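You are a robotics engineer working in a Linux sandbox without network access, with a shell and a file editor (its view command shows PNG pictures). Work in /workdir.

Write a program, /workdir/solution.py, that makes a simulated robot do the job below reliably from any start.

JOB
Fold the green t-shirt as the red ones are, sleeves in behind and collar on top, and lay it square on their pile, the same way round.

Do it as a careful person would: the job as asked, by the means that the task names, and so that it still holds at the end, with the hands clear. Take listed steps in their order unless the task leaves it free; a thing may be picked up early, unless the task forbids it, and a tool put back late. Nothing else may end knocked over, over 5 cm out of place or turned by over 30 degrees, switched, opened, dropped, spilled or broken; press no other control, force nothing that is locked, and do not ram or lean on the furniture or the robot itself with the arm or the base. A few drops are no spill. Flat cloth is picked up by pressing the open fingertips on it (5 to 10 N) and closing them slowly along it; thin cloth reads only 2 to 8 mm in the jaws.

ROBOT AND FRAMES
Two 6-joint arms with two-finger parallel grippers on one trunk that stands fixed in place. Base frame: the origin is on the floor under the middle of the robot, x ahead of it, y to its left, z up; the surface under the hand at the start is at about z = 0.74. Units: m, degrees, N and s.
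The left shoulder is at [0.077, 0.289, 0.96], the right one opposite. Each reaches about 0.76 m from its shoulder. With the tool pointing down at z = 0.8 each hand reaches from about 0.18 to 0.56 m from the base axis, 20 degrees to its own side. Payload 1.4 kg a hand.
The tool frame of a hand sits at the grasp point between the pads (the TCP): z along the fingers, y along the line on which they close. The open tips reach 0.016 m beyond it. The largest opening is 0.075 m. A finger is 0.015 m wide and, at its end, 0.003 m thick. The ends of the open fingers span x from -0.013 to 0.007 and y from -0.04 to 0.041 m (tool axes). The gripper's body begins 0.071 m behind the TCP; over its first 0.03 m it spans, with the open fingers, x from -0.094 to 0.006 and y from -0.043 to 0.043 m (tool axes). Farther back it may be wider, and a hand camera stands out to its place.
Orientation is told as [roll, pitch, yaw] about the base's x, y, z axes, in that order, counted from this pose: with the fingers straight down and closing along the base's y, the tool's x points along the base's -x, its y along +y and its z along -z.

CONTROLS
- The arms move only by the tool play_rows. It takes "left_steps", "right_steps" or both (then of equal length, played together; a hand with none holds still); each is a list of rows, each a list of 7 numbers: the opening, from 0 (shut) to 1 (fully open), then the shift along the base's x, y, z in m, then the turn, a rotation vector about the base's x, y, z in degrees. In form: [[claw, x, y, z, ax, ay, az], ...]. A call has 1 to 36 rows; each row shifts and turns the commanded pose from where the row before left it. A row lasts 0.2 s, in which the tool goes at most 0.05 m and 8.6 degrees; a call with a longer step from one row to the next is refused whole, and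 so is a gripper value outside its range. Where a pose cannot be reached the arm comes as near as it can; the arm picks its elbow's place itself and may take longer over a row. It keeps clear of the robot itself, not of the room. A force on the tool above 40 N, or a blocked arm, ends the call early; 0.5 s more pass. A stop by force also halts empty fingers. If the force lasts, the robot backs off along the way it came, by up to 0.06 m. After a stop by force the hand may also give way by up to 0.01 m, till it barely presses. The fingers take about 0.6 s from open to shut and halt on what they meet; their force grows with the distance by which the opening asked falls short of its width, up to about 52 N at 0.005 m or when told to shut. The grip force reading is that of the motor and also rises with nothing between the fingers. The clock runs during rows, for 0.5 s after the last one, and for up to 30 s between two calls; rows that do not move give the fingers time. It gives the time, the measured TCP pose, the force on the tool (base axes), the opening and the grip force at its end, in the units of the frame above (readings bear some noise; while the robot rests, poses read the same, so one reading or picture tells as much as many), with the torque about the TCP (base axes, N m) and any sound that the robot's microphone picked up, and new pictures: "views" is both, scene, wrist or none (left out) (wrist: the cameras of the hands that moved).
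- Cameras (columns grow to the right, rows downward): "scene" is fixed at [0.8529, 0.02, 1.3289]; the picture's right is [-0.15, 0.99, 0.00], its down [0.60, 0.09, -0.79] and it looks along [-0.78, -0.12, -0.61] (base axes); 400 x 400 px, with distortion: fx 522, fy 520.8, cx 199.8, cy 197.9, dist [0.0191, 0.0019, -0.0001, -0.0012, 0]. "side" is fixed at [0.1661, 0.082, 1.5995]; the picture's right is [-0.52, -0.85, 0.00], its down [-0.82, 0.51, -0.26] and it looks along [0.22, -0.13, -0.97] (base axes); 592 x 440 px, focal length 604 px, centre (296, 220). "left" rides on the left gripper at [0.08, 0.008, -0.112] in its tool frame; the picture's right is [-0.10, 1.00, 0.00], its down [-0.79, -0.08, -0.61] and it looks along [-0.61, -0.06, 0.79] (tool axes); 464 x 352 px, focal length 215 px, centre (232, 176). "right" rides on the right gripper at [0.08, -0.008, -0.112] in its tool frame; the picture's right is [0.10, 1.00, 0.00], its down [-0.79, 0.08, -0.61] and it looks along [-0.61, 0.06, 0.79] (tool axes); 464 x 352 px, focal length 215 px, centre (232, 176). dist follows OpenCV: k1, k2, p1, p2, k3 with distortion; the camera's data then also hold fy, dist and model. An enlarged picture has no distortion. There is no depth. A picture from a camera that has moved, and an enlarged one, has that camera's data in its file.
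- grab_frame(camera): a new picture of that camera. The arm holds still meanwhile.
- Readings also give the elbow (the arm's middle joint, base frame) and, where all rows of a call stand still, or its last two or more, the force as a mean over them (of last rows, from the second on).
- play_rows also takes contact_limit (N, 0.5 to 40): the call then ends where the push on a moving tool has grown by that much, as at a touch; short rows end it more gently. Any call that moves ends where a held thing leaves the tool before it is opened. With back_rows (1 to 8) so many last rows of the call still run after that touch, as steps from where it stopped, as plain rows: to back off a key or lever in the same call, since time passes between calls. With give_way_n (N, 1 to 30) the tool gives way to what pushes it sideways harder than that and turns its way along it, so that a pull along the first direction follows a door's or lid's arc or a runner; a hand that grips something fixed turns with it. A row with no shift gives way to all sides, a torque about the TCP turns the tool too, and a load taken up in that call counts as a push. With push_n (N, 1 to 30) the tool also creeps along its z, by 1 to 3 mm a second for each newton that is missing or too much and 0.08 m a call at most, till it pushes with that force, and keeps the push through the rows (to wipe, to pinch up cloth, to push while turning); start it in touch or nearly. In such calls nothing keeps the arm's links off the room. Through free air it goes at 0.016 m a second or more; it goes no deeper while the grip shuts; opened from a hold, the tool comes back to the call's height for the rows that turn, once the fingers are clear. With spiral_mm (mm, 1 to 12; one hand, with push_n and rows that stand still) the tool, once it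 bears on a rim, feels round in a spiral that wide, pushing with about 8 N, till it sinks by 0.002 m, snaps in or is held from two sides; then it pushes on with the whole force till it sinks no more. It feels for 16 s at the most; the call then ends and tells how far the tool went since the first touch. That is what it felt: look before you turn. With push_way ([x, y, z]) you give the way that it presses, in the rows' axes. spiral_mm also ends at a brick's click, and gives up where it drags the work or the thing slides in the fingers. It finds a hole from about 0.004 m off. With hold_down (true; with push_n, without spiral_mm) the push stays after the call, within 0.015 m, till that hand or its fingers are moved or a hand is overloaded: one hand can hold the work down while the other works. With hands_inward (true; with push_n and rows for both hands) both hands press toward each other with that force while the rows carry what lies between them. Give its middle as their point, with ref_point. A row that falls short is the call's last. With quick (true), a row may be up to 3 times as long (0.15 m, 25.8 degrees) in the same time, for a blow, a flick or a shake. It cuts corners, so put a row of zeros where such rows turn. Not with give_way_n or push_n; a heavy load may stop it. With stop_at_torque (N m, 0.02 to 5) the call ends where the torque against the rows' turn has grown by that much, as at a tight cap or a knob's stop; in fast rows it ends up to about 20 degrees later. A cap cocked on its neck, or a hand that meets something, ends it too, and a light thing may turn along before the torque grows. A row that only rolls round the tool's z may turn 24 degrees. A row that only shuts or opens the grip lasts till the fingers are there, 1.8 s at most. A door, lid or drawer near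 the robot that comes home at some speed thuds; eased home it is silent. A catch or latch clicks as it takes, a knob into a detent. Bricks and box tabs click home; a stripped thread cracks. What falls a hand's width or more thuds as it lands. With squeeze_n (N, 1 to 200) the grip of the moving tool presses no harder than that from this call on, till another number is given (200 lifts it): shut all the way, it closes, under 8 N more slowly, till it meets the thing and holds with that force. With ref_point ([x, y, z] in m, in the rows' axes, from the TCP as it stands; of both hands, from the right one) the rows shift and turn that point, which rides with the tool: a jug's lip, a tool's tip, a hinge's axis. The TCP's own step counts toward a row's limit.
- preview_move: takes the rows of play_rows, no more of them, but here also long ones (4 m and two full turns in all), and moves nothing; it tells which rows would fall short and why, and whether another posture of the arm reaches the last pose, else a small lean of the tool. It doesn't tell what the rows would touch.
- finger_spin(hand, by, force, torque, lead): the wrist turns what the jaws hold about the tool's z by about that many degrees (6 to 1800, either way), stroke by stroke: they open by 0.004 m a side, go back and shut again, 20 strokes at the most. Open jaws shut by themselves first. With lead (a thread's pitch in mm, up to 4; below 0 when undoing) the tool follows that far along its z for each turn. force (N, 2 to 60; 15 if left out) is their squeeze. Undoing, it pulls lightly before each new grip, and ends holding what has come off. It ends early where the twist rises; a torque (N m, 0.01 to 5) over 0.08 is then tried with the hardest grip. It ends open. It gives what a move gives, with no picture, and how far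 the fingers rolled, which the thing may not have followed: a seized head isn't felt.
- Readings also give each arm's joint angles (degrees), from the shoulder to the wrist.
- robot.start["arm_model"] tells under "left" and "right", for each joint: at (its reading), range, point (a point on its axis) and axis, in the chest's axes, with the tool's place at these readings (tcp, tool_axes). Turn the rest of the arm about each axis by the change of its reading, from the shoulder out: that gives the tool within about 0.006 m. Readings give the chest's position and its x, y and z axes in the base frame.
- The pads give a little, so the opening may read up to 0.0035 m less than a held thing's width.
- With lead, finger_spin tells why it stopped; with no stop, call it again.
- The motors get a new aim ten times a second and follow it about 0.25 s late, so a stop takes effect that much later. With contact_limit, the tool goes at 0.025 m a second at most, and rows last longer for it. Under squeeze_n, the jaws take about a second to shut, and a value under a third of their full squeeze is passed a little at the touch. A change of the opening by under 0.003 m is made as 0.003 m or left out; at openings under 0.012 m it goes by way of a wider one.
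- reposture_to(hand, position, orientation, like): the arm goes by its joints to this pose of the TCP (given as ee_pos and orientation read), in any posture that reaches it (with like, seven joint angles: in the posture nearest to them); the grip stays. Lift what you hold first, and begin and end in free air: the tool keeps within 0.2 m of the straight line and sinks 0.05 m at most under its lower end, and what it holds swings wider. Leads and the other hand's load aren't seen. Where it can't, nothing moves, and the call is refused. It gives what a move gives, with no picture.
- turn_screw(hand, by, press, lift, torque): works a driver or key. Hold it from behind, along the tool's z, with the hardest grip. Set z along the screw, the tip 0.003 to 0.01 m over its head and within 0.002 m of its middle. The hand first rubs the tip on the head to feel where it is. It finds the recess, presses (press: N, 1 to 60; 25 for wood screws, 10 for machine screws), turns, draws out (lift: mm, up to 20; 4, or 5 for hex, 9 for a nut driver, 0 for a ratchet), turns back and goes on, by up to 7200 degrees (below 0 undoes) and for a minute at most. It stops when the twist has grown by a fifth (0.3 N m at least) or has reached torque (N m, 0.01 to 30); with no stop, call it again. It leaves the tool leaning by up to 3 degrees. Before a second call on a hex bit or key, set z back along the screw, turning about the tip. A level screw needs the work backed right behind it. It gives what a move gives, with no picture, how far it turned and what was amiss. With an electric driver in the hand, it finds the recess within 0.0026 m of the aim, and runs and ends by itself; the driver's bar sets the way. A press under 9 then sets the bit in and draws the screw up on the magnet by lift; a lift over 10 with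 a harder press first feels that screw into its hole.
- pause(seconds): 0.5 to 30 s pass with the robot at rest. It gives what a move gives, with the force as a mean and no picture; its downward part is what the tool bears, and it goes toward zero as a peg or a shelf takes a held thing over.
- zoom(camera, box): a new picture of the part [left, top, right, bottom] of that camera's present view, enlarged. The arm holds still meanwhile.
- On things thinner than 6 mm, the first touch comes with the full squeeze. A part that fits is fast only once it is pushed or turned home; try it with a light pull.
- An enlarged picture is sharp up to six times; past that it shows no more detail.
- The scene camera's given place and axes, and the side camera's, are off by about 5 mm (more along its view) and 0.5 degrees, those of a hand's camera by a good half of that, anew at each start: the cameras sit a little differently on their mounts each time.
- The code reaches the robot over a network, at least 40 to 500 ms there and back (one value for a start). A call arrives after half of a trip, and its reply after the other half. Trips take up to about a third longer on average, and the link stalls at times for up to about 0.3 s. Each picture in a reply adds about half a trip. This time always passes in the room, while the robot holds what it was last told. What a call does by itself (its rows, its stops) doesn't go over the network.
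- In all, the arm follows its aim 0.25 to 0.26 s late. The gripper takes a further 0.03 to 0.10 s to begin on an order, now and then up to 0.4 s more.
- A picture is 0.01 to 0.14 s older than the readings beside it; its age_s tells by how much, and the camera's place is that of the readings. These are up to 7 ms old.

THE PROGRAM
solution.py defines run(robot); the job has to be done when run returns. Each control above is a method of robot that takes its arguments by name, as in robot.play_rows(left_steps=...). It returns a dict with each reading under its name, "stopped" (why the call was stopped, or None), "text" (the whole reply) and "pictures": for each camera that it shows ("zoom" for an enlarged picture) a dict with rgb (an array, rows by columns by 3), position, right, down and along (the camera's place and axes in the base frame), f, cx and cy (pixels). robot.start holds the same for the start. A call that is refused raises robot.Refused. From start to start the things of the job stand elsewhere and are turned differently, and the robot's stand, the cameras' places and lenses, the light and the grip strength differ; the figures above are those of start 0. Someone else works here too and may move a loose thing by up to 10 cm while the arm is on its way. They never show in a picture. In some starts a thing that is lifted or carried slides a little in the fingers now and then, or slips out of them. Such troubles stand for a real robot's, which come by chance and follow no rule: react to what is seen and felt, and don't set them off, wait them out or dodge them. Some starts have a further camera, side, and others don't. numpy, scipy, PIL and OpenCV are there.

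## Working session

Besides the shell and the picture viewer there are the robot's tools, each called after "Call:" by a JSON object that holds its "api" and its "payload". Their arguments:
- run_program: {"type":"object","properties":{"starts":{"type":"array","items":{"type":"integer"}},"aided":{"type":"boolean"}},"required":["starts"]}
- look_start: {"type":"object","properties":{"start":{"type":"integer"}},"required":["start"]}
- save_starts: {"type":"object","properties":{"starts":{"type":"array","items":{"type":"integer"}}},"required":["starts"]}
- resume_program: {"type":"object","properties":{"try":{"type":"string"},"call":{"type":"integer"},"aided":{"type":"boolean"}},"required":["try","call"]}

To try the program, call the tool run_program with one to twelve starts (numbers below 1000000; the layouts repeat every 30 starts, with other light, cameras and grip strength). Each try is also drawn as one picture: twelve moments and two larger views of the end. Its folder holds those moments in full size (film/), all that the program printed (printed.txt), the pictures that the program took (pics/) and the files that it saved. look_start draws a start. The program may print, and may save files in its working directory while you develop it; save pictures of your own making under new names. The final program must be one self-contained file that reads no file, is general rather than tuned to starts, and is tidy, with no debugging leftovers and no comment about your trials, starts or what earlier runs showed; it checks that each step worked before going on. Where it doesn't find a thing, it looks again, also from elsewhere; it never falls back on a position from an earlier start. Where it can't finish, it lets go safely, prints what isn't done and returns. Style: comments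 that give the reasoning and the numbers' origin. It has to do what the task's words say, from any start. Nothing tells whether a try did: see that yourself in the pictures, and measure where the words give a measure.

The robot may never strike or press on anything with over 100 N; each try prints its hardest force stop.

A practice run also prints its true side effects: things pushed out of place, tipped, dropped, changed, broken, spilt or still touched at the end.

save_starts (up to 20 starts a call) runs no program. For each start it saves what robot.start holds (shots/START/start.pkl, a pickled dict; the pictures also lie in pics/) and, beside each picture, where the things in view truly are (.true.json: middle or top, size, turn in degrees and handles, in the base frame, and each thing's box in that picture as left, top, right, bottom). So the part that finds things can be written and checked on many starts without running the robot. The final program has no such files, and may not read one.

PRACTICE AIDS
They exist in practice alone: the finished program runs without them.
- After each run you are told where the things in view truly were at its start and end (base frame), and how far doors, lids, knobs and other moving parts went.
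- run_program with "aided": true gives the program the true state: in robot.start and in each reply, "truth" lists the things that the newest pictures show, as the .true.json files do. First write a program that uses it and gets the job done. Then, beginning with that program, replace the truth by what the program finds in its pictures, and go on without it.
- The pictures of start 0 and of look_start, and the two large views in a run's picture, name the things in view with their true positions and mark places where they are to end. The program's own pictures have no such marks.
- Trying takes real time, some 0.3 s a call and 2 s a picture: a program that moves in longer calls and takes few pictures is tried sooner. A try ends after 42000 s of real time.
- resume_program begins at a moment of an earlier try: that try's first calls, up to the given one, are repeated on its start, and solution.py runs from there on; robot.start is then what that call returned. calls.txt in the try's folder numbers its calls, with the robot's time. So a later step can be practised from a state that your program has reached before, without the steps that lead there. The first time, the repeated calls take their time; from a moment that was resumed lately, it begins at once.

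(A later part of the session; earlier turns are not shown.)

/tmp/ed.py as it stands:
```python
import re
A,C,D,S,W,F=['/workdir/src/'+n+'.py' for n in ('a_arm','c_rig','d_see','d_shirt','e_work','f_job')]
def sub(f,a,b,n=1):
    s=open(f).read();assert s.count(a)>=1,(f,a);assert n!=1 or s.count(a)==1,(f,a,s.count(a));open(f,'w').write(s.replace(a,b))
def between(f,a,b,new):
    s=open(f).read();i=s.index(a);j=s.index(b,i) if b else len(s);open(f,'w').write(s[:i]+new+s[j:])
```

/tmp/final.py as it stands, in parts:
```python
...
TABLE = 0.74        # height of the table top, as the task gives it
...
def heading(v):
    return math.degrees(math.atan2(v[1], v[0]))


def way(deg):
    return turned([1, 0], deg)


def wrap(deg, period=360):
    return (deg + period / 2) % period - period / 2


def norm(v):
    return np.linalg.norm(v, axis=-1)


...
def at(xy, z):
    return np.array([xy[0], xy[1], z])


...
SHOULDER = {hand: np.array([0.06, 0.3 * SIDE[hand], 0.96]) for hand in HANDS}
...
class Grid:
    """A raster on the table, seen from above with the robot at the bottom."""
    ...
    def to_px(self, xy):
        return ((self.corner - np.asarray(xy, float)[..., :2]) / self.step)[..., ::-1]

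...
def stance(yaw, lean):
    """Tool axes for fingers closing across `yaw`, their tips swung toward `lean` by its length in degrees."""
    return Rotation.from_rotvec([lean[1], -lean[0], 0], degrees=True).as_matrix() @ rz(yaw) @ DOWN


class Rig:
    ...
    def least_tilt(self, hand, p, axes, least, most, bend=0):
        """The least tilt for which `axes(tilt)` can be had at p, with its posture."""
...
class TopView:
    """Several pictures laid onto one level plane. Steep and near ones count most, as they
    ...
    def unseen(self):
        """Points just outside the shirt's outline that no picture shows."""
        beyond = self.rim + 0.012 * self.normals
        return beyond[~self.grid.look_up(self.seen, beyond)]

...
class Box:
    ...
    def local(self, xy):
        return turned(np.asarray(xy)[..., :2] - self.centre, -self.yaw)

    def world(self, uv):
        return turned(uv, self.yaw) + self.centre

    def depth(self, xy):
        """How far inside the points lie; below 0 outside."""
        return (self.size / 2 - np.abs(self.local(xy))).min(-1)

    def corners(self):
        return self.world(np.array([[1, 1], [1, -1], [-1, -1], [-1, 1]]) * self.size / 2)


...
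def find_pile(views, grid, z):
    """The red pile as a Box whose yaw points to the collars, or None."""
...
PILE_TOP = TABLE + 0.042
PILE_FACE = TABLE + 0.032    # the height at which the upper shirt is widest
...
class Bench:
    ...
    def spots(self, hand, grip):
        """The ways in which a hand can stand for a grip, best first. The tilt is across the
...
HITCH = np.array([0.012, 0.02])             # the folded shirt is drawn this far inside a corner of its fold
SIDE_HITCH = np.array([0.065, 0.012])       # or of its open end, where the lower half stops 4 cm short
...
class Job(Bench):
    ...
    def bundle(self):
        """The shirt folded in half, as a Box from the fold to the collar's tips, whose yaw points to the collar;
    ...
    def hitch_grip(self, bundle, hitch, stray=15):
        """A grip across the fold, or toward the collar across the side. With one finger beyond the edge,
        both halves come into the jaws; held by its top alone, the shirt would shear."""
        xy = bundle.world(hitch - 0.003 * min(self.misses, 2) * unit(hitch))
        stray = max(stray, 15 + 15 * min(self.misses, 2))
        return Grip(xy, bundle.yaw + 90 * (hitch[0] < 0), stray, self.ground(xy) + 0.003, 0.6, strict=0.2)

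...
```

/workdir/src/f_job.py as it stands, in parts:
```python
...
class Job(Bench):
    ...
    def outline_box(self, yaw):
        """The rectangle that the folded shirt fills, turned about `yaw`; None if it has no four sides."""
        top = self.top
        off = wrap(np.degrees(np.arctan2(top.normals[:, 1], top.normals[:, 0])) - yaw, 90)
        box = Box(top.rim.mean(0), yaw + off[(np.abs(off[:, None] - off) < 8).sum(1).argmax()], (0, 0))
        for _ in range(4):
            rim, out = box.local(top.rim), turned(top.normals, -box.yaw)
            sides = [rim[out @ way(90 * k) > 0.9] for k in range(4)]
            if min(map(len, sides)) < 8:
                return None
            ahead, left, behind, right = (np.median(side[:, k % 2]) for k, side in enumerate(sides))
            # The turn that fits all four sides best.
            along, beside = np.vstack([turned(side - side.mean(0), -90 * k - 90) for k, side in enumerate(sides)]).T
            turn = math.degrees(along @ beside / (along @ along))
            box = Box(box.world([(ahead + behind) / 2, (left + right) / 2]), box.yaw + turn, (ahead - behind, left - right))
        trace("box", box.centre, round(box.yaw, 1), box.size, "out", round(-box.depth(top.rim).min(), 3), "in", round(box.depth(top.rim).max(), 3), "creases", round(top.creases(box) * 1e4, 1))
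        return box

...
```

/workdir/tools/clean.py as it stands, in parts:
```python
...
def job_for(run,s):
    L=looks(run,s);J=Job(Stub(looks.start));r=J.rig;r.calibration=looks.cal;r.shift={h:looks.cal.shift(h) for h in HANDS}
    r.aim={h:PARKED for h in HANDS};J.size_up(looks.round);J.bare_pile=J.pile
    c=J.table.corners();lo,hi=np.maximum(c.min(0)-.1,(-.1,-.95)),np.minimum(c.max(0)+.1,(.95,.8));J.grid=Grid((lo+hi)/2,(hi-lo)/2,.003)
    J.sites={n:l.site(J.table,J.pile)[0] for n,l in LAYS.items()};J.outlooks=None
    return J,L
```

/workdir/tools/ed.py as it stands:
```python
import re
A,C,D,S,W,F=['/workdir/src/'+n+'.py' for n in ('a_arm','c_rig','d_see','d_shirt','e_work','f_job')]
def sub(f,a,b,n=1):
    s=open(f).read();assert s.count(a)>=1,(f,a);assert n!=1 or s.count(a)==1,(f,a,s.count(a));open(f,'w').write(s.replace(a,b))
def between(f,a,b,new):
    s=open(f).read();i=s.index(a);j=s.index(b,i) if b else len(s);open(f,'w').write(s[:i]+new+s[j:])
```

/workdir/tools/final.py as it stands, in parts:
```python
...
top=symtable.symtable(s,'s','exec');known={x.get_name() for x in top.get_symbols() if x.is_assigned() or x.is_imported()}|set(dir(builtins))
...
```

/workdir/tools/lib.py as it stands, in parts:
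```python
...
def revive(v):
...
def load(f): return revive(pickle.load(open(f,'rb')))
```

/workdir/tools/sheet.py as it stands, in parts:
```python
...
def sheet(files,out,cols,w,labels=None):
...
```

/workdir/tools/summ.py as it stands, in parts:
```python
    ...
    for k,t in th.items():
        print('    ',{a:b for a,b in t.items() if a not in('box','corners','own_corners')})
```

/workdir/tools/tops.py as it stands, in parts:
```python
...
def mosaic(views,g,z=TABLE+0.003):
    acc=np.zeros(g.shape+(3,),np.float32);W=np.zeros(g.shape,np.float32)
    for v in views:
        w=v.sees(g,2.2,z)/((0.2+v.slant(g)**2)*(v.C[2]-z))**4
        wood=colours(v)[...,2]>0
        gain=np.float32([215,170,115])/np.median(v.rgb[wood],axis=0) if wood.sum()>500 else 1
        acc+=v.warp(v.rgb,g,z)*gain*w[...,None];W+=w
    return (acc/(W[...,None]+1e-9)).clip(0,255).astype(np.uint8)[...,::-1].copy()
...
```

View /workdir/v/a.png

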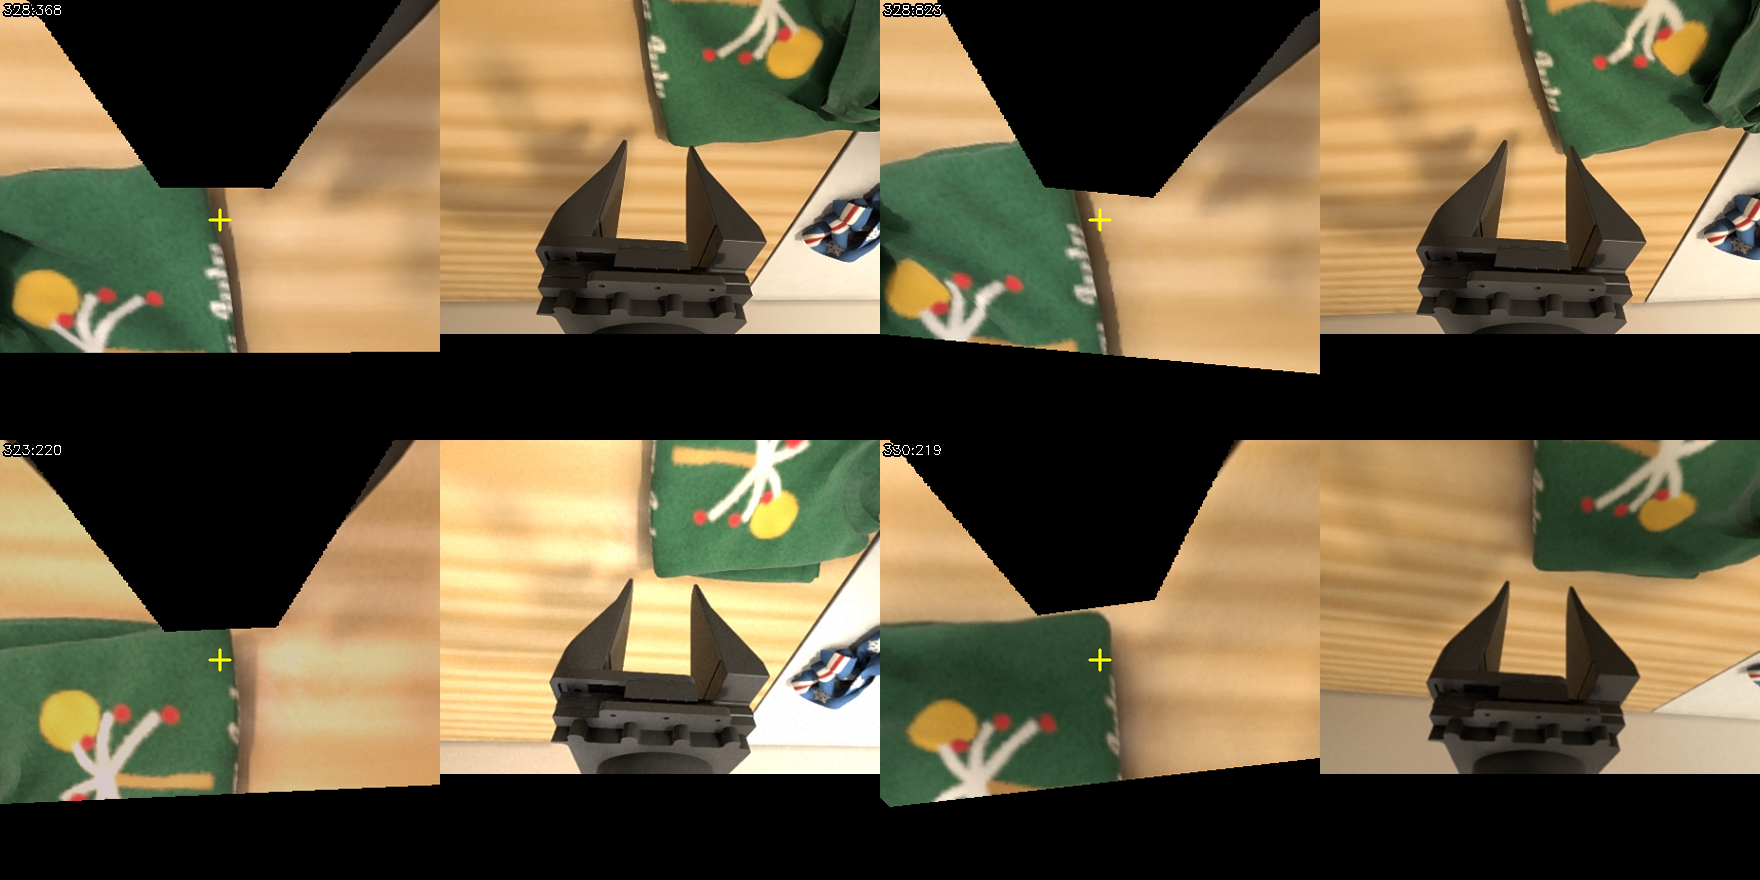

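```bash
cd /workdir; cat > /tmp/t52.py <<'E'
exec(open('/workdir/tools/clean.py').read())
import pickle
# collect the after-half top views of the clean run
out=[]
for s in sys.argv[2:]:
    J,L=job_for(sys.argv[1],s)
    for i,(n,vs) in enumerate(L):
        if max(v.C[2] for v in vs)<1.0 or len(vs)<2: continue
        t=TopView(vs,J.grid,TABLE+.015)
        if .028<t.area<.052 and J.pile.depth(t.rim.mean(0))<-.1 and t.printed.sum()*9e-6>.002 and J.sites['over'].local(t.rim.mean(0))[1]>0:
            out.append((f'{s}:{n}',vs,J.sites['over'],J.pile,J.grid.corner,len(t.unseen())))
def flat(o): return {'__cls__':type(o).__name__,**vars(o)}
pickle.dump([(a,[flat(v) for v in vs],flat(s),flat(p),u) for a,vs,s,p,_,u in out],open('/workdir/data/half033.pkl','wb'));print([(o[0],o[-1]) for o in out])
E
python3 /tmp/t52.py 033 321 322 323 324 325 326 327 328 329 330 331 2>&1 | tail -1
cat > /tmp/t53.py <<'E'
exec(open('/workdir/tools/clean.py').read())
def items():
    for name,vs,site,pile,u in pickle.load(open('/workdir/data/half033.pkl','rb')):
        yield name,revive(vs),revive(site),revive(pile)
if __name__=='__main__':
  ims=[];names=[]
  for name,vs,site,pile in items():
    J=Job.__new__(Job);J.pile=pile;J.history=['over','half'];J.sites={'over':site};J.top=top=TopView(vs,Grid((.45,.1),.36,.003),TABLE+.015)
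    b=J.bundle();g=Grid(top.rim.mean(0),.16,.0008);im=mosaic(vs,g,TABLE+.015);P=lambda p:np.round(g.to_px(p)).astype(np.int32)
    cv2.polylines(im,[P(top.rim)],True,(0,0,255),1)
    if b: cv2.polylines(im,[P(b.corners())],True,(255,255,0),1);cv2.drawMarker(im,tuple(P(b.world(HITCH-b.size/2)).tolist()),(0,255,255),0,14,2)
    ims.append(im);names.append(name+(f' {b.yaw:.0f}' if b else ' none'))
  sheet(ims,'/workdir/v/a.png',5,380,names)
E
python3 /tmp/t53.py
```

```text
[('321:217', 0), ('322:220', 0), ('323:212', 0), ('324:220', 0), ('325:258', 0), ('326:273', 0), ('327:243', 0), ('328:357', 0), ('328:815', 0), ('329:98', 0), ('329:210', 0), ('330:95', 0), ('330:210', 0), ('331:211', 0)]
```

View /workdir/v/a.png

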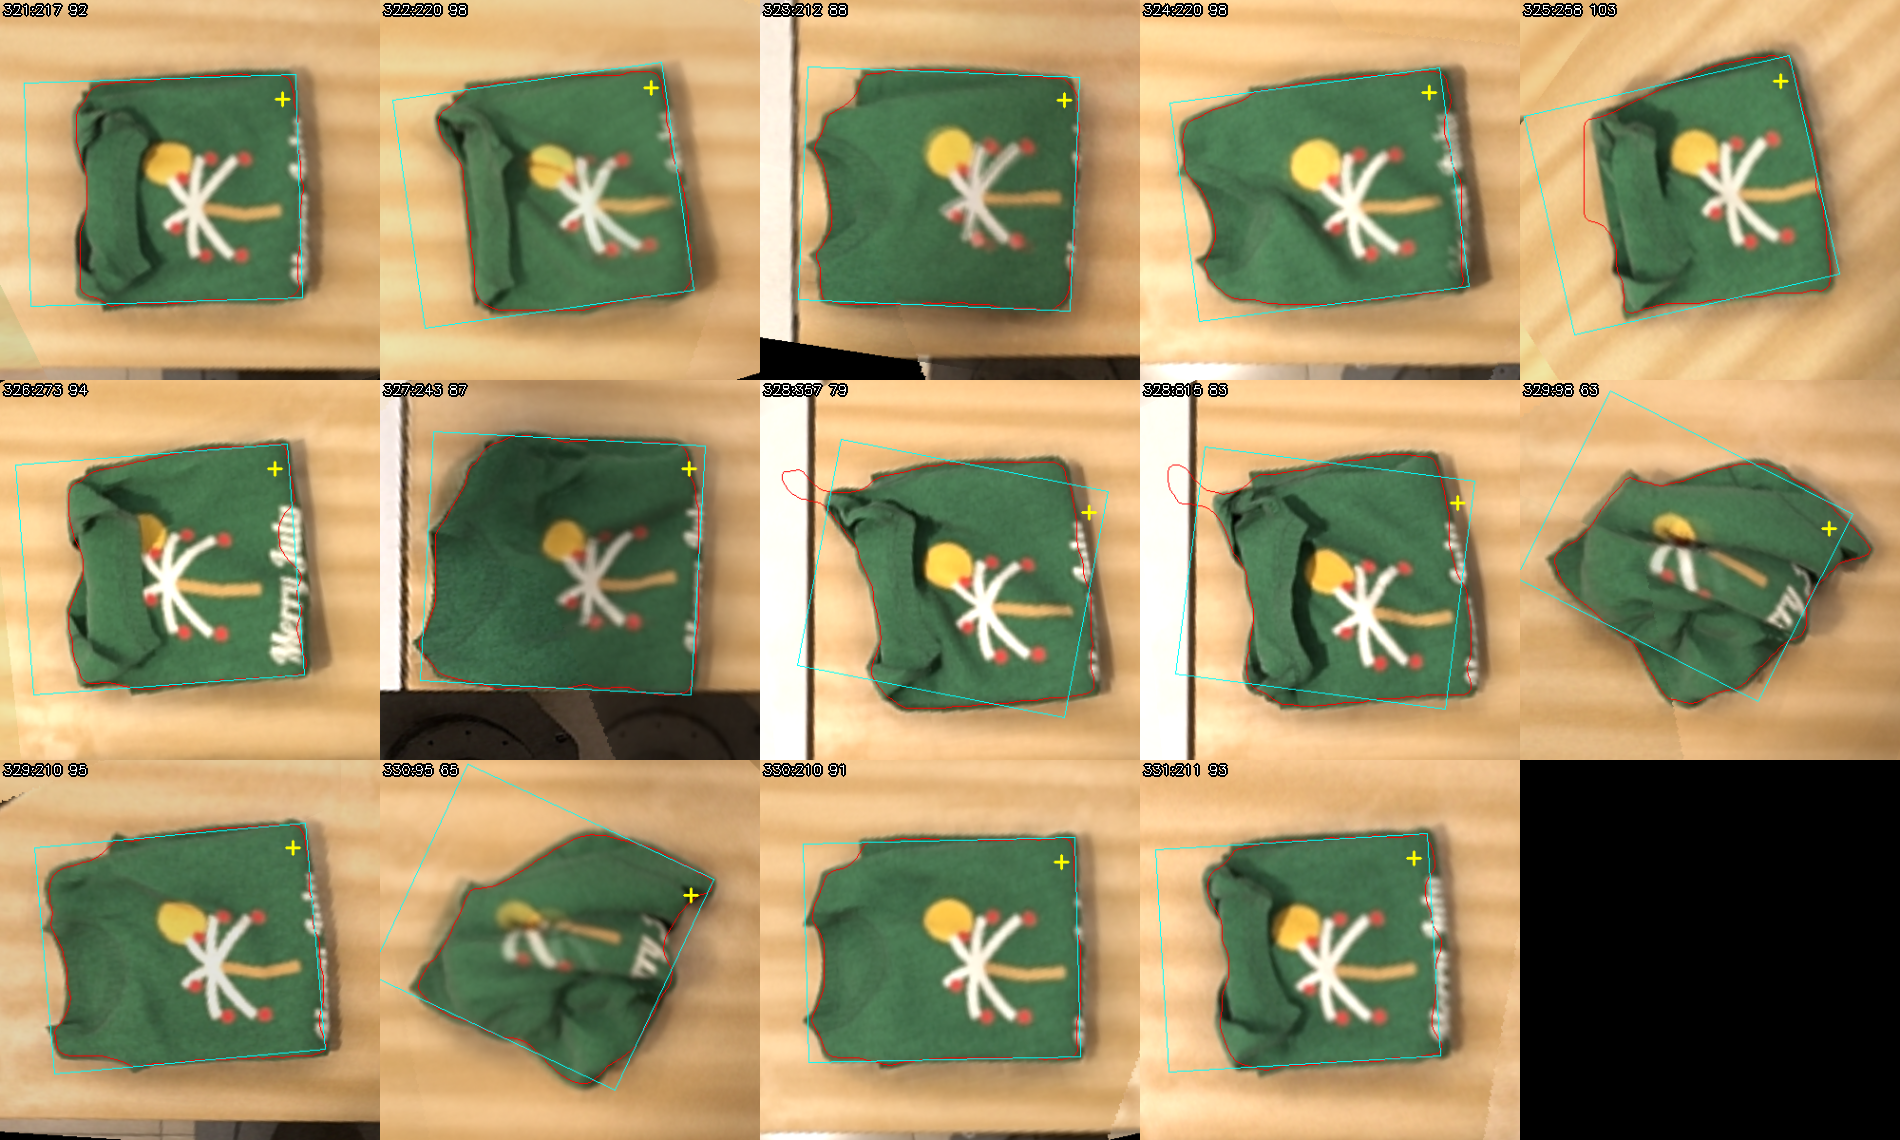

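```bash
cd /workdir
cat > /tmp/t54.py <<'E'
exec(open('/workdir/tools/clean.py').read())
J,L=job_for('033','325');r=J.rig;S0=SHOULDER['right'][:2]
print(J.pile.centre,J.pile.yaw,r.shift)
for az in (25,12,2):
  for z in (.80,.82,.835,.85,.865,.88):
    row=[]
    for tw in (0,-25,-48,-70,-90):
        best=None
        for R in np.arange(.68,.80,.005):
            p=at(S0+R*way(az),z)
            t,q=r.least_tilt('right',p,lambda tilt: stance(az+tw,tilt*way(az)),0,110)
            if q is not None: best=(R,t)
        row.append(f'{best[0]:.3f}/{best[1]:3.0f}' if best else '   -     ')
    print(az,z,*row)
# the nudge on the end state
vs=[v for n,x in L[-2:] for v in x];J.pile=J.bare_pile=find_pile(dict(L)[279] if 279 in dict(L) else L[-4][1],Grid(J.pile.centre,.28,.002),PILE_FACE) or J.pile
J.top=TopView(vs,J.grid,PILE_TOP+.013);J.history=['pile'];b=J.bundle();print([n for n,_ in L[-7:]],J.pile.centre,J.pile.local(b.centre),wrap(b.yaw-J.pile.yaw))
for end,side in itertools.product((-1,1),repeat=2):
    hitch=(b.size/2-(HITCH if end<0 else SIDE_HITCH))*[end,side];g=J.hitch_grip(b,hitch,45)
    print(end,side,g.xy,norm(g.xy-S0).round(3),J.pile.depth(g.xy).round(3),[(round(s.yaw),s.tilt) for s in J.spots('right',g)])
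E
python3 /tmp/t54.py
```

```text
[ 0.794 -0.164] 46.63656997680664 {'left': array([ 0.007, -0.   ,  0.001]), 'right': array([ 0.001, -0.009,  0.001])}
25 0.8 0.750/ 70 0.755/ 72 0.755/ 71 0.760/ 73 0.760/ 70
25 0.82 0.765/ 78 0.765/ 78 0.765/ 77 0.765/ 75 0.765/ 73
25 0.835 0.765/ 77 0.765/ 77 0.770/ 80 0.770/ 80 0.770/ 78
25 0.85 0.775/ 85 0.775/ 85 0.770/ 79 0.770/ 77 0.770/ 75
25 0.865 0.775/ 84 0.775/ 84 0.775/ 83 0.775/ 83 0.770/ 74
25 0.88 0.780/ 89 0.775/ 83 0.775/ 82 0.775/ 81 0.775/ 79
12 0.8 0.730/ 61 0.745/ 66 0.755/ 70 0.745/ 62 0.750/ 62
12 0.82 0.735/ 63 0.745/ 66 0.770/ 80 0.770/ 80 0.765/ 71
12 0.835 0.735/ 63 0.745/ 66 0.770/ 78 0.770/ 77 0.770/ 74
12 0.85 0.755/ 71 0.755/ 70 0.775/ 83 0.770/ 76 0.770/ 73
12 0.865 0.770/ 79 0.770/ 78 0.775/ 81 0.775/ 80 0.775/ 77
12 0.88 0.780/ 87 0.780/ 86 0.780/ 87 0.775/ 79 0.775/ 76
2 0.8 0.755/ 71 0.755/ 70 0.750/ 66 0.750/ 64 0.765/ 72
2 0.82 0.770/ 79 0.770/ 79 0.750/ 66 0.765/ 72 0.770/ 75
2 0.835 0.770/ 78 0.770/ 78 0.760/ 70 0.770/ 75 0.770/ 73
2 0.85 0.780/ 88 0.770/ 77 0.770/ 76 0.775/ 79 0.775/ 77
2 0.865 0.780/ 86 0.770/ 77 0.780/ 87 0.775/ 78 0.775/ 76
2 0.88 0.780/ 85 0.780/ 85 0.780/ 84 0.780/ 84 0.775/ 75
[269, 276, 281, 284, 287, 294, 297] [ 0.793 -0.158] [-0.013 -0.003] 12.541074629730588
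-1 -1 [ 0.798 -0.293] 0.738 -0.007 []
-1 1 [ 0.668 -0.211] 0.615 -0.021 [(-32, np.float64(39.0)), (-17, np.int64(34)), (-2, np.float64(32.0)), (13, np.float64(32.0))]
1 -1 [ 0.881 -0.176] 0.831 0.016 []
1 1 [ 0.738 -0.086] 0.711 0.002 []
```

```bash
cd /workdir; python3 - <<'E'
exec(open('/workdir/tools/ed.py').read())
sub(F,"""            ahead, left, behind, right = (np.median(side[:, k % 2]) for k, side in enumerate(sides))
            # The turn that fits all four sides best.
            along, beside""","""            ahead, left, behind, right = edges = [np.median(side[:, k % 2]) for k, side in enumerate(sides)]
            # The turn that fits all four sides best, without the spurs and steps that lie over 12 mm off them.
            sides = [side[np.abs(side[:, k % 2] - edges[k]) <= TRIM] for k, side in enumerate(sides)]
            along, beside""")
E
cat > /tmp/t55.py <<'E'
exec(open('/workdir/tools/clean.py').read())
import warnings;warnings.simplefilter('ignore')
T=[]
for name,vs,site,pile,u in pickle.load(open('/workdir/data/half033.pkl','rb')):
    if name not in ('329:98','330:95'): T.append((name,'half',TopView(revive(vs),Grid((.45,.1),.36,.003),TABLE+.015),revive(site).yaw+90))
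for f in sorted(glob.glob('/workdir/runs/02[6-9]_*/tr_*_after_*.pkl')+glob.glob('/workdir/runs/03*/tr_*_after_*.pkl')):
    kind=f.split('after_')[1][:-4]
    if kind not in ('half','strip','pile','nudge','across'): continue
    d=load(f);o=d['outline']
    if len(o)<10: continue
    t=TopView(d['views'],Grid((o.max(0)+o.min(0))/2,.33,.003),d['z']);tr=d.get('truth')
    if not tr: continue
    c=np.array(tr['own_corners'])[:,:2];yaw=heading(np.array(tr['neck'][:2])-(c[:2].mean(0) if kind=='strip' else np.array(tr['centre'][:2])))
    T.append((f.split('runs/')[1].replace('_start',':').replace('/tr_',':')[:14],kind,t,yaw))
pickle.dump([(n,k,t.rim,t.normals,y) for n,k,t,y in T],open('/workdir/data/rims.pkl','wb'));print(len(T))
E
time python3 /tmp/t55.py
```

```text
295
real	0m5.771s
user	0m4.339s
sys	0m1.471s
```

```bash
cd /workdir; ls; md5sum solution.py old/final_033.py; diff -r src old/src_033; wc -l src/*
```

```text
data
exp
old
pics
runs
shots
solution.py
src
start0
tools
v
f3be7052067b746b12c9971fa542cb06  solution.py
f3be7052067b746b12c9971fa542cb06  old/final_033.py
diff -r src/f_job.py old/src_033/f_job.py
500,502c500,501
<             ahead, left, behind, right = edges = [np.median(side[:, k % 2]) for k, side in enumerate(sides)]
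<             # The turn that fits all four sides best, without the spurs and steps that lie over 12 mm off them.
<             sides = [side[np.abs(side[:, k % 2] - edges[k]) <= TRIM] for k, side in enumerate(sides)]
---
>             ahead, left, behind, right = (np.median(side[:, k % 2]) for k, side in enumerate(sides))
>             # The turn that fits all four sides best.
   165 src/a_arm.py
   246 src/b_cal.py
   237 src/c_rig.py
   176 src/d_see.py
    97 src/d_shirt.py
   319 src/e_work.py
   819 src/f_job.py
  2059 total
```

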